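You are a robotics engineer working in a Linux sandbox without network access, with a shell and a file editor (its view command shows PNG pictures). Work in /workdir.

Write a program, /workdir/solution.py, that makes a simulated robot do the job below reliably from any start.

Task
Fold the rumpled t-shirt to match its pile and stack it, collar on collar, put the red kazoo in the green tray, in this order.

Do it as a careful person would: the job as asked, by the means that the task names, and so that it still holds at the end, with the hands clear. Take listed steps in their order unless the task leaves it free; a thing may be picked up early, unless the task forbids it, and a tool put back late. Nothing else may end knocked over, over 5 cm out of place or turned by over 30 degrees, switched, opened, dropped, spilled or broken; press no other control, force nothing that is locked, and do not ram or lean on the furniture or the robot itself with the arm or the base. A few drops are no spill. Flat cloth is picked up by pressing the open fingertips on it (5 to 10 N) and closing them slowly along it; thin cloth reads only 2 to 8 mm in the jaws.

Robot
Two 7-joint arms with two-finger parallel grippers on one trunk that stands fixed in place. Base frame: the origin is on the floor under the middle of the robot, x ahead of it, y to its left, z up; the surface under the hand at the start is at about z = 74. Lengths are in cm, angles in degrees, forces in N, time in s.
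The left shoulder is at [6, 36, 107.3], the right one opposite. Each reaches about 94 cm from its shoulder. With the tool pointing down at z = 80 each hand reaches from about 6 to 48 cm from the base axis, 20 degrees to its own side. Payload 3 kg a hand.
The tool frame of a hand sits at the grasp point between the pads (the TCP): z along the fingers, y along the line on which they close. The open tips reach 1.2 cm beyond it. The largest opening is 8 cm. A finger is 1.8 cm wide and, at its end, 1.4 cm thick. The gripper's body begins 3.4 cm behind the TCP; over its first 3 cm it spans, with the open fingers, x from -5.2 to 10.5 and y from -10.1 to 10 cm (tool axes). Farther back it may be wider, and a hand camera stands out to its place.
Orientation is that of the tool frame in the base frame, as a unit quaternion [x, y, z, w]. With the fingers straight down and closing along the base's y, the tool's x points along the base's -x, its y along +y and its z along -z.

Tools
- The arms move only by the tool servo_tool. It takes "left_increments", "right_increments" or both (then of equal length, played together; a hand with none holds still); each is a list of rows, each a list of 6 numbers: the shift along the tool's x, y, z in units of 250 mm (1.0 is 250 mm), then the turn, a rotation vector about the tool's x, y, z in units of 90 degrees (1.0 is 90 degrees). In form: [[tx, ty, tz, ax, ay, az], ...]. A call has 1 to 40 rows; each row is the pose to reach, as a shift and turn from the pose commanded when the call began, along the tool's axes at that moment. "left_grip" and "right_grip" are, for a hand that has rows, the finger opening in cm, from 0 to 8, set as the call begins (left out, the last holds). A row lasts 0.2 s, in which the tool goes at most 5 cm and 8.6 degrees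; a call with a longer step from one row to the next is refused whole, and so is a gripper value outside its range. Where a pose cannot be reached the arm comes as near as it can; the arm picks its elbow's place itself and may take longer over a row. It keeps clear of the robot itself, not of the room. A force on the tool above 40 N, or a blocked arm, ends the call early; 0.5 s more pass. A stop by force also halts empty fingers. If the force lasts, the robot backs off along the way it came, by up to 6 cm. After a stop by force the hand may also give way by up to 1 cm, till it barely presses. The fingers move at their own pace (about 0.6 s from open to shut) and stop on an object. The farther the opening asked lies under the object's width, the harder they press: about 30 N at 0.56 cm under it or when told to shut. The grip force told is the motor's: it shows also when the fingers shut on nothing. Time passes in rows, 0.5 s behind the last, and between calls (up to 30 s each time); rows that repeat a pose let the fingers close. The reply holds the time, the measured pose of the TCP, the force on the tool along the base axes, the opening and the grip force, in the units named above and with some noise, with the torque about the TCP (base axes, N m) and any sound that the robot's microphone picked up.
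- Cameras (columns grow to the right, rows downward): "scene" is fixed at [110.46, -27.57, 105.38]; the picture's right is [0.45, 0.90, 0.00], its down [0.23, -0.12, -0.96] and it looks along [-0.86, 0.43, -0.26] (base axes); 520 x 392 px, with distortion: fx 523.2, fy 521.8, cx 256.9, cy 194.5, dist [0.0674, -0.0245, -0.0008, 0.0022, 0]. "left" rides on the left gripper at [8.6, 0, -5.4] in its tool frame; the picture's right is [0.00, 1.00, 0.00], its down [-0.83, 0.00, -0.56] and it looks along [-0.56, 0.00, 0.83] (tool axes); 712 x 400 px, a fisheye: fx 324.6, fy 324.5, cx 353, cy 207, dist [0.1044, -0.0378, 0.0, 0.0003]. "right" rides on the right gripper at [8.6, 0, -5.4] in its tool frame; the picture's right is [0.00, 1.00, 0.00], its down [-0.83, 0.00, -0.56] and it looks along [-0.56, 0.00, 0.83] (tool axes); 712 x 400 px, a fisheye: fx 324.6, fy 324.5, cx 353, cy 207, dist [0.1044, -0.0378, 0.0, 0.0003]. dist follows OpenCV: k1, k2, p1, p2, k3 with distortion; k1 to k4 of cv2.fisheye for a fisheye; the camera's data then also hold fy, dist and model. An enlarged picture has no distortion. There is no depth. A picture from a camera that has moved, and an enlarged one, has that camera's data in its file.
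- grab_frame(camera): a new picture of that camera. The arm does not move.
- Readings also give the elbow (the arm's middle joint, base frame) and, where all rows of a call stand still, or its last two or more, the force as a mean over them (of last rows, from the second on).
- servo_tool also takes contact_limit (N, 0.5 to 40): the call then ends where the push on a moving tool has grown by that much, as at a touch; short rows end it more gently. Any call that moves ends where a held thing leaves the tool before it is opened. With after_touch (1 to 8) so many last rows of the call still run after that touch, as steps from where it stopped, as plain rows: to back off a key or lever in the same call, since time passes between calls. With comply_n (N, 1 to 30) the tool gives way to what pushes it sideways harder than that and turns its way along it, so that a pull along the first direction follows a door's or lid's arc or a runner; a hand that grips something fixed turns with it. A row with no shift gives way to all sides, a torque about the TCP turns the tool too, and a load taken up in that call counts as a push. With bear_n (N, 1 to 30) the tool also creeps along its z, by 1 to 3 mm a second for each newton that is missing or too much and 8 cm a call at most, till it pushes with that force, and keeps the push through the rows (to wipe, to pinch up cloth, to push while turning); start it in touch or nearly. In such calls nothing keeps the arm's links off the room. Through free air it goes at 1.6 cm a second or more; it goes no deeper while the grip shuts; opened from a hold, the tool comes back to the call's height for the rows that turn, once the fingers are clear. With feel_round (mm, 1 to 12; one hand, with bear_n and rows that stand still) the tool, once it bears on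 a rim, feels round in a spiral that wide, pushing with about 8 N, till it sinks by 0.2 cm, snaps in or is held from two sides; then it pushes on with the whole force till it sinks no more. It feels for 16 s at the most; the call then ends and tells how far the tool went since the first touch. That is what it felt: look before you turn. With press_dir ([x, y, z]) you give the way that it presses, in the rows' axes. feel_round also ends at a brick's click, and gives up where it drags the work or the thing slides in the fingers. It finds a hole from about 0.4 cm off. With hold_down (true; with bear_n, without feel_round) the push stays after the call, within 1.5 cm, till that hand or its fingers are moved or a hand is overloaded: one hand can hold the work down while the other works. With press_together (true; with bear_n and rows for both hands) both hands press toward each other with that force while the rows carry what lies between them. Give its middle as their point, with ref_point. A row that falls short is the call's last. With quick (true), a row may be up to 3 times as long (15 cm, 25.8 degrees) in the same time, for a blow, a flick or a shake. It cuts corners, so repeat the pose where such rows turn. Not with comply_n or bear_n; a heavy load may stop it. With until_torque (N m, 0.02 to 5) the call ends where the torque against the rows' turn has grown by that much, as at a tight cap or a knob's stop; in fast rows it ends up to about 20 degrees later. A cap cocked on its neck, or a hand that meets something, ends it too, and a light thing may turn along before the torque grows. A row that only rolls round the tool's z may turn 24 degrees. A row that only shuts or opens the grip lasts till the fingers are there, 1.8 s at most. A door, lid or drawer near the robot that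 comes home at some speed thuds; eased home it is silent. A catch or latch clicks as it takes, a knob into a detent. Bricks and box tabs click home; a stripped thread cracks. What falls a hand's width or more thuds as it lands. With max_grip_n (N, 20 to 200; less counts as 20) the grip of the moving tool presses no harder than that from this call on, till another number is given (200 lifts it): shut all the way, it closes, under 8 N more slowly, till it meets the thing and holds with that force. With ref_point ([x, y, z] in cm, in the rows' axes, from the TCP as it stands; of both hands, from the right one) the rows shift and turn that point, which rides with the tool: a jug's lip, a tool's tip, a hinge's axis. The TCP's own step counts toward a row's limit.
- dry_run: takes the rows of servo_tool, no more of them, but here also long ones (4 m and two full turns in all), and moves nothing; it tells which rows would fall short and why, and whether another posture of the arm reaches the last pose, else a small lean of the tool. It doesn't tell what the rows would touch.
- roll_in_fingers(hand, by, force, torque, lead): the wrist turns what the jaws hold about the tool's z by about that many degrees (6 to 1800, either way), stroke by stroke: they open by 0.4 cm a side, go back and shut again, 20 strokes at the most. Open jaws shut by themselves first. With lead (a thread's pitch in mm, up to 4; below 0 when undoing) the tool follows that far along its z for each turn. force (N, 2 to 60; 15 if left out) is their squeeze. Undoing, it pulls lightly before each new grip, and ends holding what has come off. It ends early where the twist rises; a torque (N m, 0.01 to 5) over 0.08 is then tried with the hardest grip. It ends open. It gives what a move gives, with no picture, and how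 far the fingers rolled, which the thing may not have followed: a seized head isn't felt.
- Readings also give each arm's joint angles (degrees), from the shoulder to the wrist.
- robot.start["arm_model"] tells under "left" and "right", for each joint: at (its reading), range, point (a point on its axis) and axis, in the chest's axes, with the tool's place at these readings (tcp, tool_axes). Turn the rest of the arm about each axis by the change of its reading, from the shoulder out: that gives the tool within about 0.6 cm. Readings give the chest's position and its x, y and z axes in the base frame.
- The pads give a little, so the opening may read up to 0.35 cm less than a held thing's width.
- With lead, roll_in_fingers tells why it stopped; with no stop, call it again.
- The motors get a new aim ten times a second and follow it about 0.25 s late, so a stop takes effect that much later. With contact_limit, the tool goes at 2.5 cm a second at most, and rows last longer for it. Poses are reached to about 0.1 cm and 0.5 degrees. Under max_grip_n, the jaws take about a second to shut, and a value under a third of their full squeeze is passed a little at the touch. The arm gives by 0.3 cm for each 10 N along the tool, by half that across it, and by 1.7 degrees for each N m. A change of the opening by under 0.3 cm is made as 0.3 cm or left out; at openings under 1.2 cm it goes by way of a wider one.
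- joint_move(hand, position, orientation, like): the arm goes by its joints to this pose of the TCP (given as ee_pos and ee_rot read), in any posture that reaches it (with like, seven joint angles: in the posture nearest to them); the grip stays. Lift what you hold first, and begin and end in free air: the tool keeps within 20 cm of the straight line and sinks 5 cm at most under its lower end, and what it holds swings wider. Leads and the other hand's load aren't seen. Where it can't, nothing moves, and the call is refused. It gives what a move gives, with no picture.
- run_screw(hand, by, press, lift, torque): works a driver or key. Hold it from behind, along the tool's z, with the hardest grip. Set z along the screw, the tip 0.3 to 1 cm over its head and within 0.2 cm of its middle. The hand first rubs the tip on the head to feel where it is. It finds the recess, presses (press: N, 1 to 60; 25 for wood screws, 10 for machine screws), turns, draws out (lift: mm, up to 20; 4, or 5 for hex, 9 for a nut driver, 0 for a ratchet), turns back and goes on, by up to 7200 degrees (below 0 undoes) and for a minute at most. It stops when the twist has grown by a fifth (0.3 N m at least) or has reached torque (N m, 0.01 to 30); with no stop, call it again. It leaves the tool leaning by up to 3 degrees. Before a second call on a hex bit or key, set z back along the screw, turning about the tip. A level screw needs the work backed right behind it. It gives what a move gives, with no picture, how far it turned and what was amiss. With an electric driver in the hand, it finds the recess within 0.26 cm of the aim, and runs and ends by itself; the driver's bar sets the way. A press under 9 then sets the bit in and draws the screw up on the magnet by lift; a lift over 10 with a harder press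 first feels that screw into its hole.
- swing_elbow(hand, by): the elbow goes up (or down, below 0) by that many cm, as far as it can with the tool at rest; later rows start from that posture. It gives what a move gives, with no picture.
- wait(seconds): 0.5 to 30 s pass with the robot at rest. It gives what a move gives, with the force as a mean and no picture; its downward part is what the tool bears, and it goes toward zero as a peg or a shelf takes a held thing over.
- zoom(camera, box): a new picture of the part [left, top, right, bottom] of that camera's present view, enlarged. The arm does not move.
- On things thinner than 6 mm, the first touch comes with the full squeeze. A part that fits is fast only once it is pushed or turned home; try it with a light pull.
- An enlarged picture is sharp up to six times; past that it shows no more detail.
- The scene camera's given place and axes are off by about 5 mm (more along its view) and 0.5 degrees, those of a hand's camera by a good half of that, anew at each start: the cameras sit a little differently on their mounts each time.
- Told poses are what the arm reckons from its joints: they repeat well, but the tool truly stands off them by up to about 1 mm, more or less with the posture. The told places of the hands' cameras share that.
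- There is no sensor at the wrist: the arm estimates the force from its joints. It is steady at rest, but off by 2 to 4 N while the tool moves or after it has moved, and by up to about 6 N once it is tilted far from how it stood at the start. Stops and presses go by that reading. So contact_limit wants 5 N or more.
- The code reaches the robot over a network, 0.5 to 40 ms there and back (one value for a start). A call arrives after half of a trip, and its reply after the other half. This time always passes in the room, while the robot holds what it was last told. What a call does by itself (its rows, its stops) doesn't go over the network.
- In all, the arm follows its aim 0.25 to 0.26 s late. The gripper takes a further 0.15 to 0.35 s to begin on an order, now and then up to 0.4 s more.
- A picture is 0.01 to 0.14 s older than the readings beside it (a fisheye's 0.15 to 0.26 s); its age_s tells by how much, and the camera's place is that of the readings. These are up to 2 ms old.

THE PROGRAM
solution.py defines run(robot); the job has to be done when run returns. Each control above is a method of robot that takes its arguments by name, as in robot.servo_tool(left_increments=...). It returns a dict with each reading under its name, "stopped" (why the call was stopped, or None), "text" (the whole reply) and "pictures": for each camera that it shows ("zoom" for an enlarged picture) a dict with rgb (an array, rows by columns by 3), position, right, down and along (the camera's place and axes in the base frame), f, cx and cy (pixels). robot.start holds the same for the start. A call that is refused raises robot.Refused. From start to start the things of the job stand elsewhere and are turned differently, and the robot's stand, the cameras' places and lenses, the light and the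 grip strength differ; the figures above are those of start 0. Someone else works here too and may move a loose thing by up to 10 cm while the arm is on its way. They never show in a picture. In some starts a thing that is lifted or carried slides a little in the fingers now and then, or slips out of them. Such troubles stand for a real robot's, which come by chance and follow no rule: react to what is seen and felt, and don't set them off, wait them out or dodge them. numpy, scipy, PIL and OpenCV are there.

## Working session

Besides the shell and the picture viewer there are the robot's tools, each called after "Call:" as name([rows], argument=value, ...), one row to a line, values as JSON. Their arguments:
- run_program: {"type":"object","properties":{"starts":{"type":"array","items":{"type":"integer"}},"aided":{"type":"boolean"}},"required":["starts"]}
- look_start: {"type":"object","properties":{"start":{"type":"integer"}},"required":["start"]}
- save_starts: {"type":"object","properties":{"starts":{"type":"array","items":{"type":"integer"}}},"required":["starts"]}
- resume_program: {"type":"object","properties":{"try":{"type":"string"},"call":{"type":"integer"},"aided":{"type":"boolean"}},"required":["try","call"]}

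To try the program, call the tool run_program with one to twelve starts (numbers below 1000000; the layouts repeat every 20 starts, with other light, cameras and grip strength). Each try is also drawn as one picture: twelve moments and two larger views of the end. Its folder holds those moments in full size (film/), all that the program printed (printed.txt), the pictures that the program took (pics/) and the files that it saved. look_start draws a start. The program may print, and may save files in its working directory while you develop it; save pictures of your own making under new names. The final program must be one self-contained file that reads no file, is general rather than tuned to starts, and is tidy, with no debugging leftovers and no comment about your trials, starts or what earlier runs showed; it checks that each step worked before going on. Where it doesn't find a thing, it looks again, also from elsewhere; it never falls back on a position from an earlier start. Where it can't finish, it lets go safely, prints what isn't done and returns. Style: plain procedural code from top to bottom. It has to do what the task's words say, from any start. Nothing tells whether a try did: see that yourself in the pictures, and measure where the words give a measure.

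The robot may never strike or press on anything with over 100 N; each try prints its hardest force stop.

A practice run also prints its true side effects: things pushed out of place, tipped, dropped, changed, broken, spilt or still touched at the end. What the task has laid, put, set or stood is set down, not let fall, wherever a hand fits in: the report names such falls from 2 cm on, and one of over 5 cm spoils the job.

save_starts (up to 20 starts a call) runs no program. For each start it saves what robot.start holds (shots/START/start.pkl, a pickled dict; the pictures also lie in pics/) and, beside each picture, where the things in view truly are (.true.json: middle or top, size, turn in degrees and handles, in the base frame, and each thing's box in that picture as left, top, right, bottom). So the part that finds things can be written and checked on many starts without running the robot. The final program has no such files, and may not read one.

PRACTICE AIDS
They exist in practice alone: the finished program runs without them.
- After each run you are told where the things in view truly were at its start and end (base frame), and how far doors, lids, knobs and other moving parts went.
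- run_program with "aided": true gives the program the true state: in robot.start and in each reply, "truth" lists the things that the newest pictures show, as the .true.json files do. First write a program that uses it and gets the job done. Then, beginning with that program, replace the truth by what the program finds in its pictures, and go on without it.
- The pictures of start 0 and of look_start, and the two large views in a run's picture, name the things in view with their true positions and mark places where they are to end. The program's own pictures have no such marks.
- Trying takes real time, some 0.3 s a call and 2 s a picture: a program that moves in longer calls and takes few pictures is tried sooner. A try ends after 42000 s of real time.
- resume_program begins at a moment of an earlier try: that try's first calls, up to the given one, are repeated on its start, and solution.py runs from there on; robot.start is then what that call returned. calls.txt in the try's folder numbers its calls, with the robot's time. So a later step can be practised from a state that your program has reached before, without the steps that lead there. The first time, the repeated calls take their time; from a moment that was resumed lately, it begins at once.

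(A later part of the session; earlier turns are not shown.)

Call:
run_program(starts=[24,25,28,30,31,32,35,37,23,27,34,39], aided=true)

```text
start 24: the program ran to its end; ended at 453 s after 218 calls; force stops 5, the hardest at 40 N; side effects: none; picture: runs/017_start24/film.png
truly, at the start (base frame, cm): orange t-shirt middle [55.0, -11.1, 76.7], its own corners (two of the hem, then the upper outer ends) [[55.2, -10.1, 74.1], [51.5, -14.6, 74.1], [48.9, -17.7, 74.2], [60.9, -4.1, 74.1]], the middle of its top edge [44.6, -13.9, 74.3], 24% lying open; red kazoo middle [48.5, 29.0, 75.3], turned 107.0 degrees; green tray top [35.1, 20.1, 74.5], turned -92.0 degrees; blue kazoo middle [56.3, 23.6, 75.3], turned -109.0 degrees; green tray middle [35.1, 20.1, 75.2], turned -92.0 degrees; folded orange t-shirt middle [49.3, -48.8, 77.9], turned -56.0 degrees
truly, at the end (base frame, cm): orange t-shirt middle [50.0, -48.6, 80.3], its own corners (two of the hem, then the upper outer ends) [[56.0, -40.3, 79.8], [58.3, -44.3, 79.9], [52.2, -44.7, 80.2], [52.0, -48.0, 79.5]], the middle of its top edge [60.0, -44.9, 80.2], 28% lying open; red kazoo middle [38.9, 25.3, 77.8], turned 99.0 degrees; green tray top [34.2, 19.6, 74.5], turned -85.0 degrees; folded orange t-shirt middle [49.2, -48.8, 77.9], turned -57.0 degrees; folded orange t-shirt middle [50.1, -48.9, 75.8], turned -59.0 degrees; shirt board middle [50.0, -48.7, 74.4], turned -58.0 degrees; green tray middle [34.2, 19.6, 75.2], turned -85.0 degrees; blue kazoo middle [56.3, 23.7, 75.3], turned -109.0 degrees

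start 25: the program ran to its end; ended at 426 s after 178 calls; force stops 0; side effects: none; picture: runs/017_start25/film.png
truly, at the start (base frame, cm): orange t-shirt middle [53.0, -13.9, 76.7], its own corners (two of the hem, then the upper outer ends) [[52.9, -15.0, 74.1], [56.4, -10.3, 74.1], [58.9, -7.2, 74.2], [47.4, -21.1, 74.1]], the middle of its top edge [63.3, -10.8, 74.3], 24% lying open; red kazoo middle [49.8, 19.9, 75.3], turned 109.0 degrees; green tray top [36.5, 20.1, 74.5], turned -97.0 degrees; blue kazoo middle [59.7, 25.3, 75.3], turned -92.0 degrees; green tray middle [36.5, 20.1, 75.2], turned -97.0 degrees; folded orange t-shirt middle [49.0, -52.7, 77.9], turned -58.0 degrees; folded orange t-shirt middle [49.8, -52.9, 75.8], turned -60.0 degrees; shirt board middle [49.8, -52.7, 74.4], turned -59.0 degrees
truly, at the end (base frame, cm): orange t-shirt middle [49.4, -52.4, 80.1], its own corners (two of the hem, then the upper outer ends) [[54.1, -46.1, 80.0], [55.8, -48.0, 79.5], [52.2, -48.6, 80.1], [55.3, -53.7, 79.9]], the middle of its top edge [60.1, -48.2, 77.9], 29% lying open; red kazoo middle [36.1, 19.8, 75.8], turned 84.0 degrees; green tray top [36.5, 20.1, 74.5], turned -97.0 degrees; folded orange t-shirt middle [49.0, -52.8, 77.9], turned -58.0 degrees; folded orange t-shirt middle [49.8, -52.9, 75.8], turned -60.0 degrees; shirt board middle [49.8, -52.7, 74.4], turned -59.0 degrees; green tray middle [36.5, 20.1, 75.2], turned -97.0 degrees; blue kazoo middle [59.7, 25.3, 75.3], turned -92.0 degrees

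start 28: the program ran to its end; ended at 222 s after 99 calls; force stops 0; side effects: none; picture: runs/017_start28/film.png
truly, at the start (base frame, cm): orange t-shirt middle [53.6, -14.1, 76.7], its own corners (two of the hem, then the upper outer ends) [[53.8, -15.2, 74.1], [55.5, -9.6, 74.1], [56.8, -5.8, 74.2], [50.7, -22.9, 74.1]], the middle of its top edge [62.2, -7.7, 74.3], 25% lying open; red kazoo middle [50.8, 24.4, 75.3], turned -91.0 degrees; green tray top [40.1, 20.9, 74.5], turned -105.0 degrees; blue kazoo middle [58.1, 25.7, 75.3], turned -94.0 degrees; folded orange t-shirt middle [47.4, -45.1, 77.9], turned -113.0 degrees; green tray middle [40.1, 20.9, 75.2], turned -105.0 degrees; folded orange t-shirt middle [47.7, -45.8, 75.8], turned -115.0 degrees; shirt board middle [47.9, -45.7, 74.4], turned -114.0 degrees
truly, at the end (base frame, cm): orange t-shirt middle [47.4, -45.0, 80.2], its own corners (two of the hem, then the upper outer ends) [[56.0, -45.5, 79.8], [53.3, -48.5, 79.8], [52.0, -47.5, 80.1], [50.7, -50.7, 79.9]], the middle of its top edge [57.0, -50.9, 79.1], 29% lying open; red kazoo middle [39.7, 20.2, 75.8], turned -101.0 degrees; green tray top [40.1, 20.9, 74.5], turned -105.0 degrees; folded orange t-shirt middle [47.4, -45.1, 77.9], turned -113.0 degrees; folded orange t-shirt middle [47.7, -45.8, 75.8], turned -115.0 degrees; shirt board middle [47.9, -45.7, 74.4], turned -114.0 degrees; green tray middle [40.1, 20.9, 75.2], turned -105.0 degrees; blue kazoo middle [58.1, 25.7, 75.3], turned -94.0 degrees

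start 30: the program ran to its end; ended at 335 s after 139 calls; force stops 0; side effects: none; picture: runs/017_start30/film.png
truly, at the start (base frame, cm): orange t-shirt middle [60.2, -11.3, 76.7], its own corners (two of the hem, then the upper outer ends) [[60.6, -10.3, 74.1], [56.2, -14.2, 74.1], [53.1, -16.8, 74.2], [67.2, -5.3, 74.1]], the middle of its top edge [49.5, -12.4, 74.3], 24% lying open; red kazoo middle [54.1, 23.5, 75.3], turned -86.0 degrees; green tray top [41.0, 20.8, 74.5], turned -83.0 degrees; green tray middle [41.0, 20.8, 75.2], turned -83.0 degrees; folded orange t-shirt middle [51.9, -49.5, 77.9], turned -70.0 degrees; blue kazoo middle [63.7, 22.7, 75.3], turned -93.0 degrees; folded orange t-shirt middle [52.7, -49.8, 75.8], turned -72.0 degrees; shirt board middle [52.7, -49.6, 74.4], turned -71.0 degrees
truly, at the end (base frame, cm): orange t-shirt middle [63.2, -6.9, 74.7], its own corners (two of the hem, then the upper outer ends) [[79.7, -20.6, 74.3], [60.9, -26.6, 74.2], [38.7, -12.9, 75.0], [78.2, 14.2, 75.1]], the middle of its top edge [54.4, 8.0, 74.2], 80% lying open; red kazoo middle [54.1, 23.5, 75.3], turned -86.0 degrees; green tray top [41.0, 20.8, 74.5], turned -83.0 degrees; folded orange t-shirt middle [51.9, -49.5, 77.9], turned -70.0 degrees; folded orange t-shirt middle [52.7, -49.8, 75.8], turned -72.0 degrees; green tray middle [41.0, 20.8, 75.2], turned -83.0 degrees; shirt board middle [52.7, -49.6, 74.4], turned -71.0 degrees; blue kazoo middle [63.7, 23.4, 75.3], turned -94.0 degrees

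start 31: the program ran to its end; ended at 188 s after 91 calls; force stops 0; side effects: none; picture: runs/017_start31/film.png
truly, at the start (base frame, cm): orange t-shirt middle [52.9, -12.5, 76.8], its own corners (two of the hem, then the upper outer ends) [[46.4, -13.1, 74.2], [52.2, -20.2, 74.2], [56.0, -21.6, 74.1], [45.9, -6.4, 74.1]], the middle of its top edge [63.0, -10.9, 74.2], 20% lying open; red kazoo middle [50.8, 21.0, 75.3], turned -99.0 degrees; green tray top [39.6, 22.6, 74.5], turned -76.0 degrees; green tray middle [39.6, 22.6, 75.2], turned -76.0 degrees; blue kazoo middle [56.6, 24.6, 75.3], turned -95.0 degrees; folded orange t-shirt middle [46.4, -47.8, 77.9], turned -55.0 degrees; folded orange t-shirt middle [47.2, -47.9, 75.8], turned -57.0 degrees; shirt board middle [47.1, -47.7, 74.4], turned -56.0 degrees
truly, at the end (base frame, cm): orange t-shirt middle [45.9, -48.7, 80.2], its own corners (two of the hem, then the upper outer ends) [[49.9, -40.1, 79.9], [53.5, -45.7, 80.5], [47.4, -42.2, 80.0], [50.9, -50.1, 80.6]], the middle of its top edge [54.9, -42.6, 79.1], 28% lying open; red kazoo middle [39.5, 22.7, 75.8], turned -75.0 degrees; green tray top [39.6, 22.6, 74.5], turned -76.0 degrees; folded orange t-shirt middle [46.4, -47.8, 77.9], turned -55.0 degrees; folded orange t-shirt middle [47.2, -47.9, 75.8], turned -57.0 degrees; shirt board middle [47.1, -47.7, 74.4], turned -56.0 degrees; green tray middle [39.6, 22.6, 75.2], turned -76.0 degrees; blue kazoo middle [56.6, 24.6, 75.3], turned -95.0 degrees

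start 32: the program ran to its end; ended at 352 s after 137 calls; force stops 0; side effects: none; picture: runs/017_start32/film.png
truly, at the start (base frame, cm): orange t-shirt middle [53.0, -12.2, 76.8], its own corners (two of the hem, then the upper outer ends) [[46.6, -10.8, 74.2], [50.1, -19.3, 74.2], [53.3, -21.8, 74.1], [48.0, -4.3, 74.1]], the middle of its top edge [63.1, -13.5, 74.2], 20% lying open; red kazoo middle [49.2, 29.0, 75.3], turned -106.0 degrees; green tray top [36.6, 25.6, 74.5], turned -90.0 degrees; blue kazoo middle [58.7, 22.9, 75.3], turned -81.0 degrees; green tray middle [36.6, 25.6, 75.2], turned -90.0 degrees; folded orange t-shirt middle [46.7, -53.0, 77.9], turned -122.0 degrees; folded orange t-shirt middle [46.9, -53.8, 75.8], turned -125.0 degrees; shirt board middle [47.1, -53.6, 74.4], turned -124.0 degrees
truly, at the end (base frame, cm): orange t-shirt middle [47.8, -6.7, 74.7], its own corners (two of the hem, then the upper outer ends) [[55.6, -22.8, 75.3], [39.4, -25.1, 74.4], [29.6, 6.7, 74.1], [70.2, -6.5, 74.8]], the middle of its top edge [51.7, 11.7, 75.1], 80% lying open; red kazoo middle [49.2, 29.0, 75.3], turned -106.0 degrees; green tray top [36.6, 25.6, 74.5], turned -90.0 degrees; folded orange t-shirt middle [46.7, -53.0, 77.9], turned -122.0 degrees; green tray middle [36.6, 25.6, 75.2], turned -90.0 degrees; folded orange t-shirt middle [46.9, -53.8, 75.8], turned -125.0 degrees; shirt board middle [47.1, -53.6, 74.4], turned -124.0 degrees; blue kazoo middle [58.7, 22.9, 75.3], turned -81.0 degrees

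start 35: the program ran to its end; ended at 342 s after 151 calls; force stops 0; side effects: none; picture: runs/017_start35/film.png
truly, at the start (base frame, cm): orange t-shirt middle [48.3, -13.3, 76.8], its own corners (two of the hem, then the upper outer ends) [[44.7, -18.8, 74.2], [53.9, -18.7, 74.2], [57.3, -16.6, 74.1], [39.1, -15.0, 74.1]], the middle of its top edge [53.4, -4.5, 74.2], 20% lying open; red kazoo middle [46.0, 25.6, 75.3], turned -96.0 degrees; green tray top [33.9, 25.2, 74.5], turned -109.0 degrees; blue kazoo middle [54.8, 25.2, 75.3], turned -92.0 degrees; green tray middle [33.9, 25.2, 75.2], turned -109.0 degrees
truly, at the end (base frame, cm): orange t-shirt middle [54.2, -8.5, 74.7], its own corners (two of the hem, then the upper outer ends) [[63.1, -31.1, 75.5], [38.5, -26.7, 74.2], [34.3, 1.1, 74.9], [76.4, 0.4, 75.6]], the middle of its top edge [57.1, 7.3, 74.2], 82% lying open; red kazoo middle [46.0, 25.6, 75.3], turned -96.0 degrees; green tray top [33.9, 25.2, 74.5], turned -109.0 degrees; folded orange t-shirt middle [44.3, -50.9, 77.9], turned -83.0 degrees; folded orange t-shirt middle [44.9, -51.3, 75.8], turned -85.0 degrees; shirt board middle [45.0, -51.1, 74.4], turned -84.0 degrees; green tray middle [33.9, 25.2, 75.2], turned -109.0 degrees; blue kazoo middle [54.8, 25.2, 75.3], turned -92.0 degrees

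start 37: the program ran to its end; ended at 214 s after 99 calls; force stops 0; side effects: none; picture: runs/017_start37/film.png
truly, at the start (base frame, cm): orange t-shirt middle [53.0, -12.1, 76.8], its own corners (two of the hem, then the upper outer ends) [[46.6, -10.7, 74.2], [49.9, -19.2, 74.2], [53.1, -21.8, 74.1], [48.2, -4.2, 74.1]], the middle of its top edge [63.0, -13.8, 74.2], 20% lying open; red kazoo middle [49.3, 25.0, 75.3], turned -95.0 degrees; green tray top [37.0, 20.0, 74.5], turned -110.0 degrees; blue kazoo middle [58.3, 23.7, 75.3], turned -116.0 degrees; green tray middle [37.0, 20.0, 75.2], turned -110.0 degrees; folded orange t-shirt middle [46.6, -54.1, 77.9], turned -70.0 degrees
truly, at the end (base frame, cm): orange t-shirt middle [45.2, -53.9, 80.1], its own corners (two of the hem, then the upper outer ends) [[49.9, -47.5, 79.9], [49.6, -51.9, 79.5], [50.7, -50.6, 80.1], [49.4, -55.0, 80.3]], the middle of its top edge [57.0, -50.7, 79.1], 31% lying open; red kazoo middle [36.4, 20.1, 75.8], turned -111.0 degrees; green tray top [37.0, 20.0, 74.5], turned -110.0 degrees; folded orange t-shirt middle [46.6, -54.2, 77.9], turned -70.0 degrees; folded orange t-shirt middle [47.3, -54.5, 75.8], turned -73.0 degrees; shirt board middle [47.3, -54.2, 74.4], turned -71.0 degrees; green tray middle [37.0, 20.0, 75.2], turned -110.0 degrees; blue kazoo middle [58.3, 23.7, 75.3], turned -116.0 degrees

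start 23: the program ran to its end; ended at 238 s after 105 calls; force stops 0; side effects: none; picture: runs/017_start23/film.png
truly, at the start (base frame, cm): orange t-shirt middle [60.0, -7.9, 76.8], its own corners (two of the hem, then the upper outer ends) [[66.3, -9.8, 74.2], [63.5, -1.1, 74.2], [60.5, 1.7, 74.1], [64.3, -16.2, 74.1]], the middle of its top edge [50.1, -5.7, 74.2], 20% lying open; red kazoo middle [57.5, 30.3, 75.3], turned -99.0 degrees; green tray top [43.8, 30.3, 74.5], turned -85.0 degrees; folded orange t-shirt middle [56.6, -37.3, 77.9], turned -86.0 degrees; green tray middle [43.8, 30.3, 75.2], turned -85.0 degrees; folded orange t-shirt middle [57.2, -37.8, 75.8], turned -89.0 degrees; shirt board middle [57.3, -37.6, 74.4], turned -88.0 degrees; blue kazoo middle [64.6, 28.7, 75.3], turned -100.0 degrees
truly, at the end (base frame, cm): orange t-shirt middle [55.9, -35.7, 80.2], its own corners (two of the hem, then the upper outer ends) [[62.6, -33.4, 79.8], [64.1, -35.3, 79.8], [59.8, -32.2, 80.7], [58.7, -37.8, 79.9]], the middle of its top edge [66.7, -36.0, 79.1], 28% lying open; red kazoo middle [43.2, 29.6, 75.8], turned -84.0 degrees; green tray top [43.8, 30.3, 74.5], turned -85.0 degrees; folded orange t-shirt middle [56.6, -37.3, 77.9], turned -86.0 degrees; green tray middle [43.8, 30.3, 75.2], turned -85.0 degrees; folded orange t-shirt middle [57.2, -37.8, 75.8], turned -89.0 degrees; shirt board middle [57.3, -37.6, 74.4], turned -88.0 degrees; blue kazoo middle [63.5, 28.9, 75.3], turned -115.0 degrees

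start 27: the program ran to its end; ended at 333 s after 138 calls; force stops 0; side effects: none; picture: runs/017_start27/film.png
truly, at the start (base frame, cm): orange t-shirt middle [53.3, -16.7, 76.8], its own corners (two of the hem, then the upper outer ends) [[48.4, -12.3, 74.2], [47.2, -21.4, 74.2], [48.7, -25.1, 74.1], [53.0, -7.4, 74.1]], the middle of its top edge [61.3, -23.0, 74.2], 20% lying open; red kazoo middle [50.5, 21.0, 75.3], turned -90.0 degrees; green tray top [40.0, 15.1, 74.5], turned -76.0 degrees; blue kazoo middle [57.1, 16.9, 75.3], turned -97.0 degrees; green tray middle [40.0, 15.1, 75.2], turned -76.0 degrees; folded orange t-shirt middle [46.6, -49.6, 77.9], turned -58.0 degrees; folded orange t-shirt middle [47.4, -49.7, 75.8], turned -61.0 degrees; shirt board middle [47.4, -49.5, 74.4], turned -59.0 degrees
truly, at the end (base frame, cm): orange t-shirt middle [69.6, -20.2, 75.0], its own corners (two of the hem, then the upper outer ends) [[48.1, -9.5, 75.4], [76.1, 5.1, 75.0], [73.3, -24.8, 77.9], [55.5, -28.4, 74.1]], the middle of its top edge [73.1, -35.3, 74.5], 66% lying open; red kazoo middle [50.5, 21.0, 75.3], turned -90.0 degrees; green tray top [40.0, 15.1, 74.5], turned -76.0 degrees; folded orange t-shirt middle [46.6, -49.6, 77.9], turned -58.0 degrees; folded orange t-shirt middle [47.4, -49.7, 75.8], turned -61.0 degrees; shirt board middle [47.4, -49.5, 74.4], turned -59.0 degrees; green tray middle [40.0, 15.1, 75.2], turned -76.0 degrees; blue kazoo middle [57.1, 16.9, 75.3], turned -96.0 degrees

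start 34: the program ran to its end; ended at 394 s after 155 calls; force stops 0; side effects: none; picture: runs/017_start34/film.png
truly, at the start (base frame, cm): orange t-shirt middle [53.1, -6.9, 76.8], its own corners (two of the hem, then the upper outer ends) [[47.1, -4.2, 74.2], [48.7, -13.3, 74.2], [51.3, -16.4, 74.1], [49.9, 1.8, 74.1]], the middle of its top edge [62.6, -10.5, 74.2], 20% lying open; red kazoo middle [48.7, 33.0, 75.3], turned -45.0 degrees; green tray top [36.2, 29.8, 74.5], turned -85.0 degrees; green tray middle [36.2, 29.8, 75.2], turned -85.0 degrees; blue kazoo middle [59.2, 30.7, 75.3], turned -96.0 degrees; folded orange t-shirt middle [46.9, -37.7, 77.9], turned -83.0 degrees; folded orange t-shirt middle [47.6, -38.2, 75.8], turned -86.0 degrees; shirt board middle [47.6, -38.0, 74.4], turned -84.0 degrees
truly, at the end (base frame, cm): orange t-shirt middle [41.1, -2.2, 76.2], its own corners (two of the hem, then the upper outer ends) [[44.6, -2.0, 74.2], [42.8, -5.0, 74.1], [50.5, 0.4, 76.9], [46.2, 3.0, 76.2]], the middle of its top edge [38.7, 1.4, 77.2], 23% lying open; red kazoo middle [48.7, 33.0, 75.3], turned -45.0 degrees; green tray top [36.2, 29.8, 74.5], turned -85.0 degrees; folded orange t-shirt middle [46.9, -37.7, 77.9], turned -83.0 degrees; folded orange t-shirt middle [47.6, -38.2, 75.8], turned -86.0 degrees; shirt board middle [47.6, -38.0, 74.4], turned -84.0 degrees; green tray middle [36.2, 29.8, 75.2], turned -85.0 degrees; blue kazoo middle [59.7, 34.5, 75.3], turned -99.0 degrees

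start 39: the program ran to its end; ended at 253 s after 114 calls; force stops 0; side effects: none; picture: runs/017_start39/film.png
truly, at the start (base frame, cm): orange t-shirt middle [58.3, -16.0, 76.7], its own corners (two of the hem, then the upper outer ends) [[57.5, -15.3, 74.1], [59.7, -20.7, 74.1], [61.0, -24.5, 74.2], [55.1, -7.4, 74.1]], the middle of its top edge [55.7, -26.4, 74.3], 24% lying open; red kazoo middle [56.6, 22.0, 75.3], turned 110.0 degrees; green tray top [43.6, 17.3, 74.5], turned -73.0 degrees; blue kazoo middle [64.7, 21.5, 75.3], turned -101.0 degrees; green tray middle [43.6, 17.3, 75.2], turned -73.0 degrees; folded orange t-shirt middle [52.8, -48.6, 77.9], turned -70.0 degrees; folded orange t-shirt middle [53.6, -48.9, 75.8], turned -72.0 degrees; shirt board middle [53.6, -48.7, 74.4], turned -71.0 degrees
truly, at the end (base frame, cm): orange t-shirt middle [52.9, -48.2, 80.2], its own corners (two of the hem, then the upper outer ends) [[57.7, -43.4, 79.8], [62.5, -47.5, 80.1], [56.0, -43.8, 79.9], [55.0, -50.4, 80.7]], the middle of its top edge [64.6, -46.7, 78.9], 29% lying open; red kazoo middle [43.2, 17.2, 75.8], turned 107.0 degrees; green tray top [43.6, 17.3, 74.5], turned -73.0 degrees; folded orange t-shirt middle [52.8, -48.6, 77.9], turned -70.0 degrees; folded orange t-shirt middle [53.6, -48.9, 75.8], turned -72.0 degrees; shirt board middle [53.5, -48.7, 74.4], turned -71.0 degrees; green tray middle [43.6, 17.3, 75.2], turned -73.0 degrees; blue kazoo middle [64.7, 21.5, 75.3], turned -101.0 degrees
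```

```bash
cd /workdir; for s in 24 25 28 30 31 32 35 37 23 27 34 39; do echo "=== $s"; awk '/^\[/{ if (match($0,/ t[0-9.]+/)) t=substr($0,RSTART+2,RLENGTH-2); if ($0 ~ /PIC hang/) print t, "HANG"; next} /lay cost/{next} {print t, substr($0,1,175)}' runs/017_start$s/log.txt | grep -v -E '^\S+\s+(side|way|pair|drag cost)' ; done
```

```text
=== 24
26.0 HANG
46.6   flat? [ 1.3  0.9  0.2 99. ] overlap 0.60 front False score 92 missing 239 out 0
75.0   flat? [0.7 1.1 2.8 0.9] overlap 0.96 front True score 173 missing 0 out 0
102.1   flat? [0.5 0.3 1.9 0.8] overlap 0.94 front False score 144 missing 0 out 0
115.8   first crease excess [-0.6 -1.6] moved [-0.5  0.6]
138.9   strip [66.2 15.1] -98.2 42.8 [[-7.0, -7.3, -7.7, -7.9, -8.1, -8.0, -8.2, -8.4, -8.6, -9.1, -9.5, -9.6], [6.6, 7.2, 7.7, 7.9, 8.2, 8.4, 8.6, 8.8, 8.9, 8.9, 9.1, 9.2]]
161.6   packet {'angle': 93.8, 'long': 22.6, 'wide': 20.9, 'label': [-0.5, -0.4], 'middle': [67.2, 12.2]} print 87 end 8.7 fill 0.82
169.0   packet {'angle': 93.5, 'long': 22.4, 'wide': 19.4, 'label': [-0.6, -1.4], 'middle': [67.6, 11.2]} print 88 end 9.2 fill 0.86
183.9   stacked [ 0.9 -0.2] -4 misses [[0.8, 1.1], [0.6, 1.0], [0.0, 0.7], [1.4, 0.6]] out 2.6 disc [[0.35 0.36 0.36]] pile {'middle': array([ 49.29127502, -48.91716003]), 'angle': 
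183.9   AGAIN
219.7 HANG
242.6   flat? [ 2.6 99.   1.8  0.8] overlap 0.61 front False score 87 missing 203 out 0
269.5   flat? [1.3 1.2 0.6 1.2] overlap 0.94 front False score 147 missing 0 out 0
288.1   first crease excess [ 0.3 -0.6] moved [-0.3 -0.2]
303.9   strip [ 51.8 -31.9] 89.2 42.8 [[-8.5, -8.5, -8.2, -7.8, -8.3, -8.3, -8.1, -8.6, -8.8, -9.1, -9.5, -9.3], [7.9, 8.1, 8.4, 8.4, 8.5, 8.5, 8.5, 8.8, 8.8, 8.9, 9.1, 9.1]]
327.1   packet {'angle': -91.2, 'long': 22.0, 'wide': 18.3, 'label': [-0.8, -0.6], 'middle': [52.3, -24.3]} print -90 end 11.2 fill 0.92
341.1   packet {'angle': 154.0, 'long': 21.9, 'wide': 18.4, 'label': [-0.9, -0.9], 'middle': [58.7, 2.0]} print 156 end 11.5 fill 0.90
356.9   stacked [ 1.7 -0.9] 0 misses [[0.7, 0.9], [0.7, 0.9], [1.7, 0.9], [1.6, 0.9]] out 0.0 disc [[0.35 0.37 0.37]] pile {'middle': array([ 49.1748085, -48.9028244]), 'angle': np.
361.5   JOINT left [ 43.9  22.3 105.2] [43.83, 22.34, 105.15] [ 32.  -7. -16. 127.   6.  86.  15.] [10.4, 35.81, 139.7]
367.5   kazoo (array([48.40517426, 28.88031006]), 11.207887649536133, 2.3311595916748047, 104.74356460571289) [0. 0.]
379.6   kazoo (array([51.10000229, 34.80000305]), 11.320952415466309, 2.3400866985321045, 108.43494987487793) [0. 0.]
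395.2   kazoo (array([40.00858307, 23.89268684]), 13.165936470031738, 2.5040018558502197, 94.57393836975098) [0. 0.]
407.2   kazoo (array([39.83663559, 23.93366432]), 13.11458969116211, 2.5273959636688232, 95.7106146812439) [0. 0.]
419.5   kazoo (array([39.60200119, 23.88599968]), 13.237038612365723, 2.517301559448242, 98.13013553619385) [0. 0.]
432.2   kazoo (array([39.37301636, 23.94368362]), 13.184307098388672, 2.5357460975646973, 99.0902681350708) [0. 0.]
444.3   kazoo (array([39.22199631, 24.04599953]), 13.208754539489746, 2.5455825328826904, 98.13012409210205) [0. 0.]
451.5 Stopped: the red kazoo could not be put in the green tray. Not done: put the red kazoo in the green tray.
=== 25
23.3 HANG
44.3   flat? [ 8.   0.9  9.3 99. ] overlap 0.52 front False score 64 missing 283 out 0
58.6 HANG
77.0   flat? [ 0.6 99.   1.   3.9] overlap 0.46 front False score 60 missing 350 out 36
104.5   JOINT right [ 54.3  -8.9 128.1] [54.4, -8.84, 128.01] [ 16.  12.  13.  71.   4. 110.  30.] [19.18, -30.3, 136.61]
106.4   flat? [10.1  1.7  2.5  0.9] overlap 0.88 front False score 106 missing 25 out 0
131.4   flat? [8.7 0.9 3.3 1.8] overlap 0.89 front False score 110 missing 23 out 0
155.4   flat? [8.1 1.1 2.8 1.7] overlap 0.89 front False score 114 missing 21 out 0
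181.0   flat? [9.  1.1 2.8 2.3] overlap 0.89 front False score 111 missing 13 out 0
196.5 HANG
215.2   flat? [ 1.7 99.   2.   4.8] overlap 0.60 front False score 67 missing 161 out 20
245.4   flat? [3.1 0.5 2.3 0.7] overlap 0.91 front True score 147 missing 2 out 0
271.9   flat? [4.5 2.9 2.5 0.1] overlap 0.91 front False score 127 missing 1 out 2
297.7   flat? [0.8 0.5 0.9 1.7] overlap 0.96 front False score 154 missing 0 out 0
315.7   first crease excess [ 0.1 -1.4] moved [-0.9 -0.1]
335.1   strip [ 51.  -33.8] 87.2 42.4 [[-8.3, -8.6, -8.6, -8.6, -8.5, -8.6, -8.4, -8.7, -9.0, -9.3, -9.6, -9.5], [7.9, 8.1, 8.5, 8.8, 9.0, 8.9, 9.0, 9.0, 9.0, 9.1, 9.1, 9.2]]
335.1   shift to [ 40.2 -22. ] 42.0 {'left': array([37.91301725, -7.4514607 ]), 'right': array([2.        , 6.26601747])}
352.3   strip [ 40.  -22.4] 41.9 42.1 [[-8.1, -8.4, -8.5, -8.6, -8.7, -8.6, -8.7, -8.7, -8.7, -8.9, -9.1, -9.2], [8.4, 8.2, 8.3, 8.5, 8.6, 8.7, 8.7, 8.9, 8.9, 8.9, 9.0, 9.0]]
378.3   packet {'angle': -140.5, 'long': 23.2, 'wide': 17.9, 'label': [-0.2, -0.3], 'middle': [44.7, -18.4]} print -140 end 11.2 fill 0.92
399.6   JOINT right [ 53.7 -52.6 107.2] [53.69, -52.54, 107.18] [  2.  10. -20. 104.  -5.  93. -17.] [19.3, -38.2, 136.99]
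401.6   stacked [ 2.  -1.2] -5 misses [[2.3, 2.4], [0.5, 2.3], [0.7, 0.1], [2.5, 0.2]] out 0.0 disc [[0.38 0.35 0.35]] pile {'middle': array([ 48.6656189, -52.5710144]), 'angle': np
408.1   kazoo (array([49.98000336, 20.05999756]), 11.637181282043457, 2.4033279418945312, 108.43500328063965) [0. 0.]
=== 28
21.9 HANG
40.2   flat? [0.8 3.8 0.4 1. ] overlap 0.67 front False score 90 missing 196 out 0
72.7   flat? [0.6 1.3 0.5 1.4] overlap 0.94 front False score 143 missing 0 out 0
96.2   first crease excess [ 1.4 -0.9] moved [-0.3 -0.7]
119.1   JOINT right [ 57.9 -10.4 124.1] [57.91, -10.45, 124.11] [ 15.  15.  11.  72.   4. 106.  27.] [20.99, -30.42, 135.8]
121.3   strip [ 51.6 -31.9] 90.5 42.7 [[-8.6, -8.4, -8.4, -8.7, -8.7, -8.3, -8.6, -8.8, -8.8, -9.0, -9.3, -9.3], [8.0, 8.2, 8.6, 8.7, 8.9, 8.9, 8.9, 9.0, 9.0, 9.0, 8.9, 8.9]]
121.3   shift to [ 36.  -10.8] 26.0 {'left': array([38.24555673, -7.45261626]), 'right': array([4.        , 6.26550388])}
139.9   strip [ 35.9 -10.6] 26.8 42.2 [[-7.7, -7.8, -8.3, -8.7, -8.7, -8.8, -8.9, -9.0, -9.1, -9.3, -9.4, -9.5], [7.8, 7.7, 8.1, 8.4, 8.8, 9.0, 9.1, 9.3, 9.4, 9.4, 9.3, 9.1]]
156.9   JOINT right [ 52.2 -45.1 103.2] [52.24, -45.15, 103.18] [-10.   6.   0. 114.  -4.  87.  -8.] [17.4, -37.91, 137.9]
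164.7   packet {'angle': -150.3, 'long': 23.2, 'wide': 18.3, 'label': [-0.2, 0.1], 'middle': [42.3, -7.1]} print -152 end 11.0 fill 0.92
183.6   stacked [ 1.2 -0.2] -3 misses [[1.5, 0.9], [0.5, 0.8], [0.1, 0.4], [0.9, 0.4]] out 0.0 disc [[0.36 0.3  0.27]] pile {'middle': array([ 47.09703827, -45.01874542]), 'angle': 
190.4   kazoo (array([50.69999695, 24.69999695]), 10.999998092651367, 2.200000286102295, 90.0) [0.  0.5]
204.7   kazoo (array([55.30000305, 29.5       ]), 11.0, 2.200000762939453, 90.0) [-3.  -0.5]
=== 30
25.4 HANG
49.0   flat? [ 0.9  2.1  3.4 99. ] overlap 0.54 front False score 77 missing 270 out 0
76.4   flat? [1.7 0.6 2.7 0.2] overlap 0.92 front True score 158 missing 9 out 0
101.8   flat? [0.9 0.1 1.9 1. ] overlap 0.93 front False score 141 missing 0 out 0
120.8   JOINT right [ 57.4  -8.3 124.1] [57.4, -8.3, 124.13] [ 17.  16.  12.  70.   3. 106.  29.] [21.31, -29.59, 135.4]
123.5   first crease excess [ 0.6 -0.1] moved [-0.7  0.1]
142.0   strip [56.4 11.7] -88.7 41.6 [[-8.5, -8.5, -8.2, -8.3, -8.5, -8.2, -8.2, -8.5, -9.2, -9.5, -9.5, -9.0], [7.8, 7.9, 8.2, 8.4, 8.7, 9.0, 9.2, 9.1, 9.1, 9.0, 8.9, 8.7]]
164.9   AGAIN
181.7 HANG
206.8   flat? [ 2.2  8.1  5.2 99. ] overlap 0.59 front True score 68 missing 151 out 29
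221.9 HANG
243.5   flat? [99.   0.6  2.8  0.5] overlap 0.71 front False score 104 missing 210 out 0
269.7   JOINT right [ 55.2  -7.5 128. ] [55.31, -7.51, 127.98] [ 17.  14.  13.  68.   3. 109.  31.] [19.99, -29.71, 136.08]
273.1   flat? [5.8 0.4 3.7 4.2] overlap 0.91 front False score 128 missing 1 out 20
305.1   flat? [1.1 1.7 8.5 0.3] overlap 0.87 front False score 111 missing 23 out 0
332.9 Stopped: dev time limit. Not done: fold the t-shirt and stack it on its pile; put the red kazoo in the green tray.
=== 31
22.9 HANG
43.3   flat? [ 1.1  0.9  2.1 99. ] overlap 0.58 front False score 85 missing 255 out 0
67.0   flat? [0.4 1.  0.5 0.7] overlap 0.96 front True score 175 missing 0 out 0
89.2   flat? [1.8 0.8 0.9 1.5] overlap 0.96 front False score 156 missing 0 out 0
102.8   first crease excess [ 2.4 -0.2] moved [-0.1  0.4]
120.8   strip [59.4 12.8] -99.3 43.1 [[-8.6, -8.7, -8.8, -8.9, -9.0, -8.9, -8.9, -8.9, -9.0, -9.3, -9.5, -9.6], [8.3, 8.4, 8.7, 9.0, 9.2, 9.2, 9.2, 9.2, 9.2, 9.2, 9.2, 9.3]]
148.7   packet {'angle': 82.6, 'long': 23.3, 'wide': 18.3, 'label': [-0.2, -0.7], 'middle': [57.9, 5.1]} print 84 end 12.0 fill 0.86
162.0   stacked [0.4 0. ] 7 misses [[1.1, 1.4], [1.3, 1.6], [0.9, 1.4], [1.5, 1.5]] out 0.0 disc [[0.32 0.33 0.32]] pile {'middle': array([ 45.66811752, -48.03225708]), 'angle': np.
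165.7   JOINT left [ 46.2  23.8 105.2] [46.25, 23.81, 105.19] [ 16.  -4.  -2. 124.   6.  87.  12.] [11.89, 34.58, 139.4]
171.9   kazoo (array([49.87846756, 21.10424995]), 11.19846248626709, 2.3312389850616455, 64.79884338378906) [-0.5  0.5]
=== 32
23.2 HANG
44.0   flat? [ 0.1  1.9 99.  99. ] overlap 0.42 front False score 50 missing 421 out 46
59.6 HANG
82.8   flat? [ 0.4 99.   0.6  6.8] overlap 0.36 front False score 54 missing 450 out 58
100.6 HANG
120.0   flat? [ 2.  99.   1.5 10.7] overlap 0.61 front False score 68 missing 166 out 0
138.0 HANG
161.2   flat? [ 1.6 99.   0.6  5.4] overlap 0.61 front False score 76 missing 182 out 0
189.3   flat? [10.3  1.6  1.2  0.8] overlap 0.86 front False score 106 missing 40 out 0
217.6   flat? [8.8 1.2 7.4 1.2] overlap 0.84 front False score 100 missing 32 out 0
233.9 HANG
252.3   flat? [99.   1.3  2.6 10.9] overlap 0.54 front False score 50 missing 257 out 0
270.2 HANG
292.9   flat? [ 1.3 99.   0.4  3.9] overlap 0.55 front False score 69 missing 279 out 36
321.3   flat? [8.7 1.2 1.6 2.1] overlap 0.89 front False score 113 missing 13 out 0
346.9   JOINT right [ 53.6  -4.9 128.1] [53.64, -4.89, 128.08] [ 26.  15.   5.  66.   7. 111.  33.] [20.0, -28.3, 135.79]
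350.1 Stopped: dev time limit. Not done: fold the t-shirt and stack it on its pile; put the red kazoo in the green tray.
=== 35
21.9   flat? [99.   0.9 99.  99. ] overlap 0.22 front False score 30 missing 588 out 0
35.7 HANG
53.9   flat? [0.4 7.6 0.2 2. ] overlap 0.68 front False score 96 missing 217 out 0
83.2   flat? [0.6 0.8 0.3 1.1] overlap 0.95 front False score 151 missing 0 out 0
102.2   first crease excess [ 0.5 -0.6] moved [-0.6 -0.8]
115.9   strip [ 45.4 -28.1] 80.7 42.8 [[-7.7, -7.9, -8.6, -8.9, -8.8, -8.6, -8.8, -9.0, -9.1, -9.2, -9.5, -9.5], [7.6, 8.2, 8.4, 8.6, 8.7, 8.9, 8.9, 8.9, 9.1, 9.3, 9.5, 9.4]]
138.2   JOINT right [ 52.5 -21.2 111.8] [52.49, -21.19, 111.75] [  3.   1.  12. 107.   6.  92.  15.] [14.69, -33.79, 138.71]
140.5   packet {'angle': -100.1, 'long': 23.3, 'wide': 18.7, 'label': [-0.1, 0.2], 'middle': [46.3, -21.1]} print -99 end 12.1 fill 0.85
153.7   packet {'angle': 143.9, 'long': 22.9, 'wide': 19.2, 'label': [-0.3, -0.1], 'middle': [63.7, -4.8]} print 142 end 11.8 fill 0.85
169.4   stacked [ 0.6 -0.4] 1 misses [[0.2, 0.3], [0.4, 0.3], [0.1, 0.5], [0.1, 0.5]] out 2.7 disc [[0.37 0.37 0.34]] pile {'middle': array([ 44.12971497, -50.942379  ]), 'angle': n
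169.4   AGAIN
207.3 HANG
212.3   flat? [99.  10.8 99.   8.8] overlap 0.27 front False score 33 missing 471 out 0
226.9 HANG
251.3   flat? [ 0.1 99.   0.3  5.4] overlap 0.37 front False score 56 missing 478 out 59
265.9 HANG
285.1   flat? [ 1.6 99.   0.4  0.9] overlap 0.49 front False score 79 missing 390 out 0
313.6   flat? [2.5 1.  0.5 2.3] overlap 0.95 front True score 170 missing 0 out 0
339.9 Stopped: dev time limit. Not done: fold the t-shirt and stack it on its pile; put the red kazoo in the green tray.
=== 37
26.1 HANG
45.7   flat? [ 1.1  0.4  5.7 99. ] overlap 0.51 front False score 73 missing 309 out 37
74.3   flat? [0.1 1.5 0.4 0.9] overlap 0.95 front True score 171 missing 0 out 0
99.0   flat? [0.2 0.7 0.5 3.2] overlap 0.95 front False score 151 missing 0 out 0
119.1   first crease excess [ 1.4 -0.5] moved [0.  0.5]
133.4   strip [62.5  8.2] -98.6 42.7 [[-8.5, -8.8, -9.0, -9.2, -9.3, -9.5, -9.5, -9.5, -9.5, -9.8, -9.9, -9.8], [8.5, 8.6, 9.1, 9.4, 9.5, 9.5, 9.5, 9.6, 9.6, 9.7, 9.8, 9.8]]
157.6   packet {'angle': 77.1, 'long': 23.7, 'wide': 19.8, 'label': [0.1, -0.5], 'middle': [61.8, 2.7]} print 77 end 11.4 fill 0.90
171.8   stacked [ 0.3 -0.1] 3 misses [[0.3, 0.5], [0.6, 0.5], [0.0, 0.6], [0.9, 0.6]] out 0.9 disc [[0.36 0.32 0.32]] pile {'middle': array([ 46.08886337, -53.95389557]), 'angle': n
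175.6   JOINT left [ 45.2  22.2 105.2] [45.16, 22.22, 105.21] [ 19.  -5.  -3. 125.   7.  87.  14.] [11.41, 34.6, 139.51]
181.6   kazoo (array([49.67458725, 25.22049141]), 11.353181838989258, 2.2815017700195312, 84.80554962158203) [0. 0.]
195.7   kazoo (array([53.5       , 31.60000038]), 11.200000762939453, 2.1999969482421875, 90.0) [0. 0.]
=== 23
20.0 HANG
44.2   flat? [ 0.8 10.5  1.6 99. ] overlap 0.54 front False score 68 missing 204 out 0
58.1 HANG
82.1   flat? [99.   5.7  1.   0.7] overlap 0.63 front False score 87 missing 252 out 0
109.2   flat? [0.5 0.1 2.4 3.9] overlap 0.94 front False score 147 missing 0 out 0
128.5   first crease excess [ 0.5 -0.5] moved [-1.1 -0.2]
146.4   strip [ 43.3 -20.2] 72.2 42.1 [[-8.1, -8.3, -8.4, -8.4, -8.4, -8.3, -8.3, -8.6, -8.8, -8.9, -9.1, -9.2], [7.9, 7.9, 8.3, 8.5, 8.7, 8.8, 8.7, 8.7, 8.7, 8.8, 8.9, 8.9]]
146.4   shift to [ 38.8 -13.6] 26.0 {'left': array([37.63793885, -7.45049103]), 'right': array([2.        , 6.26644843])}
165.0   strip [ 38.7 -14.7] 26.9 42.1 [[-7.9, -8.2, -8.3, -8.2, -8.2, -8.1, -8.1, -8.4, -8.5, -8.7, -8.9, -9.1], [7.9, 7.9, 7.9, 8.2, 8.3, 8.5, 8.5, 8.5, 8.5, 8.7, 8.8, 8.7]]
184.8   JOINT right [ 60.9 -36.9 103.2] [60.86, -36.92, 103.17] [ 1. 20. -2. 95.  0. 93. -1.] [24.5, -36.02, 134.2]
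191.3   packet {'angle': -153.4, 'long': 23.0, 'wide': 17.5, 'label': [-0.3, 1.0], 'middle': [44.3, -11.8]} print -153 end 11.7 fill 0.93
210.9   stacked [0.2 0.2] 0 misses [[0.2, 0.2], [0.1, 0.2], [0.4, 0.1], [0.4, 0.1]] out 0.0 disc [[0.35 0.35 0.29]] pile {'middle': array([ 55.73506927, -36.83643341]), 'angle': np.
215.5   JOINT left [ 51.3  31.9 105.2] [51.24, 31.88, 105.18] [ -6.   2.  10. 116.   2.  90.   4.] [15.51, 35.5, 138.52]
220.9   kazoo (array([57.37000275, 30.59000015]), 11.455129623413086, 2.319307327270508, 81.86985778808594) [0. 0.]
=== 27
20.8 HANG
43.9   flat? [ 1.3  0.4  8.4 99. ] overlap 0.63 front False score 86 missing 177 out 0
71.9   flat? [1.  3.1 3.1 0.2] overlap 0.93 front False score 139 missing 0 out 0
89.9   first crease excess [-1.4 -1.4] moved [-1. -0.]
112.6   strip [47.8  8. ] -69.6 42.0 [[-8.0, -8.7, -9.2, -9.5, -9.7, -9.6, -9.6, -9.5, -9.5, -9.5, -9.7, -9.5], [8.1, 8.6, 9.2, 9.5, 9.9, 9.7, 9.6, 9.2, 9.3, 9.6, 9.8, 9.5]]
112.6   shift to [71.   3.2] -146.0 {'left': array([3.        , 6.26660994]), 'right': array([37.53576596, -7.45012763])}
131.1   strip [69.7  3.9] -142.5 41.8 [[-9.3, -9.4, -9.7, -9.7, -9.7, -9.5, -9.3, -9.2, -9.2, -9.7, -9.9, -10.1], [9.0, 9.0, 9.2, 9.6, 10.0, 10.2, 10.1, 9.6, 9.5, 9.5, 9.6, 9.3]]
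152.8   JOINT right [ 52.3 -50.  103.2] [52.25, -50.03, 103.19] [  0.   8. -15. 112.  -5.  87. -14.] [18.39, -38.1, 137.51]
158.8   packet {'angle': 30.0, 'long': 25.1, 'wide': 21.4, 'label': [0.7, 2.3], 'middle': [67.8, 1.4]} print 30 end 10.0 fill 0.84
158.8   AGAIN
175.0 HANG
194.5   flat? [0.2 1.7 0.8 0.9] overlap 0.70 front False score 110 missing 220 out 0
220.6   flat? [1.4 1.9 1.  0.2] overlap 0.94 front True score 163 missing 0 out 0
244.6   JOINT left [ 40.  38. 108.] [40.03, 37.93, 107.99] [ -3. -38.  -0. 153.  -0.  65. -33.] [-7.11, 35.28, 137.19]
249.6   flat? [1.5 1.5 3.2 2.9] overlap 0.91 front False score 128 missing 2 out 0
273.0   first crease excess [-1.2 -1.6] moved [-0.5 -0.2]
290.4   strip [54.2  8.8] -81.1 41.9 [[-8.7, -8.7, -8.6, -8.4, -8.7, -9.0, -9.2, -9.2, -9.1, -9.1, -9.2, -9.1], [7.6, 8.7, 8.9, 9.4, 9.5, 9.3, 8.6, 8.5, 9.0, 9.1, 9.2, 9.2]]
290.4   shift to [71.   3.2] -146.0 {'left': array([2.        , 6.26687115]), 'right': array([37.37156664, -7.4495399 ])}
304.2   JOINT right [ 56.1  -8.5 124.1] [56.06, -8.46, 124.1] [ 13.  17.  16.  70.   4. 110.  30.] [21.71, -30.01, 135.3]
306.0   strip [67.9  3.9] -139.6 40.9 [[-11.7, -11.4, -11.0, -10.5, -9.9, -9.7, -9.2, -8.5, -8.2, -9.1, -9.9, -10.4], [11.0, 10.8, 10.8, 10.6, 10.1, 9.8, 9.8, 9.7, 9.7, 9.5, 9.1, 8.
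306.0   AGAIN
330.5 Stopped: dev time limit. Not done: fold the t-shirt and stack it on its pile; put the red kazoo in the green tray.
=== 34
7.1   JOINT right [ 52.4  -6.9 128.1] [52.43, -6.89, 128.13] [ 16.  12.  16.  71.   6. 111.  33.] [18.9, -30.1, 136.71]
27.9 HANG
48.0   flat? [ 1.2  2.1  1.2 99. ] overlap 0.58 front False score 83 missing 248 out 0
72.0   flat? [0.6 0.6 1.5 0.6] overlap 0.95 front True score 170 missing 0 out 0
95.5   flat? [0.2 0.4 1.7 0.8] overlap 0.96 front False score 155 missing 0 out 0
113.5   first crease excess [ 2.3 -0.1] moved [-0.2  0.1]
136.7   strip [63.3 21.9] -106.5 43.2 [[-8.1, -8.3, -8.5, -8.8, -8.9, -8.9, -8.8, -8.8, -9.0, -9.3, -9.4, -9.3], [8.4, 8.3, 8.3, 8.5, 8.7, 8.8, 9.0, 9.1, 9.0, 9.2, 9.3, 9.3]]
167.9   packet {'angle': 81.9, 'long': 23.1, 'wide': 21.3, 'label': [-0.3, 0.3], 'middle': [64.7, 19.8]} print 85 end 7.5 fill 0.86
167.9   AGAIN
183.6 HANG
207.4   JOINT left [ 40.  38. 108.] [40.03, 37.99, 107.97] [ 19. -41. -20. 153. -14.  67. -21.] [-6.99, 43.4, 136.3]
212.9   flat? [ 1.4  1.  99.  99. ] overlap 0.53 front True score 76 missing 305 out 0
237.6   flat? [1.7 0.1 3.2 0.3] overlap 0.94 front False score 141 missing 0 out 1
265.8   flat? [0.4 2.3 0.9 0.6] overlap 0.95 front False score 151 missing 0 out 0
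280.1   first crease excess [ 1.8 -0.1] moved [-0.5  0.4]
299.3   strip [44.2 20.2] -79.3 43.0 [[-7.8, -8.1, -8.2, -8.4, -8.5, -8.5, -8.5, -8.4, -8.6, -9.1, -9.1, -9.0], [7.3, 7.9, 8.4, 8.5, 8.6, 8.7, 8.8, 8.8, 8.8, 8.9, 8.9, 8.7]]
299.3   shift to [71.   8.8] -154.0 {'left': array([2.        , 6.26507618]), 'right': array([38.52649769, -7.4535786 ])}
318.6   strip [69.2  9.5] -150.0 42.7 [[-9.3, -9.1, -9.0, -8.9, -8.7, -8.6, -8.5, -8.4, -8.5, -8.7, -8.7, -9.4], [8.8, 8.8, 8.8, 9.0, 9.0, 9.0, 8.9, 8.9, 8.9, 8.8, 8.6, 8.3]]
343.5   JOINT right [ 51.2 -38.1 103.2] [51.22, -38.17, 103.14] [ -5.   3.   3. 118.  -1.  87.  -2.] [16.09, -36.49, 138.4]
351.8   packet {'angle': 29.1, 'long': 22.0, 'wide': 17.9, 'label': [-0.8, -0.3], 'middle': [62.0, 5.2]} print 31 end 12.3 fill 0.88
366.0   stacked [-0.1 -0. ] 9 misses [[2.6, 1.5], [0.3, 1.8], [1.4, 1.6], [1.5, 1.9]] out 0.0 disc [[0.36 0.32 0.31]] pile {'middle': array([ 46.20199966, -38.21399307]), 'angle': n
366.0   AGAIN
392.0 Stopped: dev time limit. Not done: fold the t-shirt and stack it on its pile; put the red kazoo in the green tray.
=== 39
21.6 HANG
40.5   flat? [ 0.8  0.1 99.   4. ] overlap 0.71 front True score 118 missing 195 out 0
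70.5   flat? [2.2 2.1 2.2 1.5] overlap 0.91 front False score 127 missing 1 out 0
89.0   JOINT right [ 59.6  -9.9 124.1] [59.6, -9.91, 124.12] [ 21.  19.   3.  66.   5. 108.  26.] [22.61, -29.0, 134.49]
91.2   first crease excess [-0.4 -3.1] moved [-1.   0.4]
91.2   AGAIN
118.8   flat? [3.4 1.6 0.4 0.6] overlap 0.94 front False score 146 missing 0 out 0
138.9   first crease excess [-1.1 -1.5] moved [-0.8  0.1]
153.2   strip [53.1 10.2] -79.3 42.8 [[-8.2, -8.4, -8.4, -8.6, -8.6, -8.6, -8.6, -8.7, -8.8, -9.0, -9.0, -8.9], [8.1, 8.3, 8.5, 8.6, 8.7, 8.7, 8.7, 8.7, 8.8, 8.9, 9.0, 9.0]]
153.2   shift to [73.8  1.8] -146.0 {'left': array([2.        , 6.26546778]), 'right': array([38.26913078, -7.4526975 ])}
172.1   JOINT right [ 56.8 -10.2 124.1] [56.79, -10.11, 124.11] [ 21.  14.   4.  73.   6. 108.  26.] [20.42, -29.81, 135.9]
174.7   strip [73.8  2.6] -143.8 42.3 [[-8.3, -8.5, -8.5, -8.7, -8.7, -8.7, -8.6, -8.6, -8.9, -9.2, -9.3, -9.1], [8.6, 8.5, 8.5, 8.5, 8.5, 8.6, 8.7, 8.8, 9.0, 9.2, 9.2, 9.1]]
202.8   JOINT right [ 58.  -48.8 103.2] [57.98, -48.86, 103.18] [ -3.  17. -10.  99.  -3.  91. -12.] [22.99, -38.29, 135.1]
208.7   packet {'angle': 34.6, 'long': 22.0, 'wide': 18.5, 'label': [-0.8, 0.6], 'middle': [68.3, -1.7]} print 34 end 10.5 fill 0.88
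226.5   stacked [ 1.7 -0.9] -3 misses [[1.4, 1.4], [0.5, 1.4], [1.0, 0.3], [1.9, 0.4]] out 0.0 disc [[0.37 0.36 0.34]] pile {'middle': array([ 52.7449646 , -48.69667435]), 'angle': 
230.9   JOINT left [ 52.5  18.4 105.2] [52.51, 18.44, 105.23] [ -2.   9.  20. 108.   6.  90.  18.] [18.9, 33.59, 137.2]
237.3   kazoo (array([56.59999847, 22.20000076]), 11.510692596435547, 2.403332233428955, 108.43505859375) [0. 0.]
```

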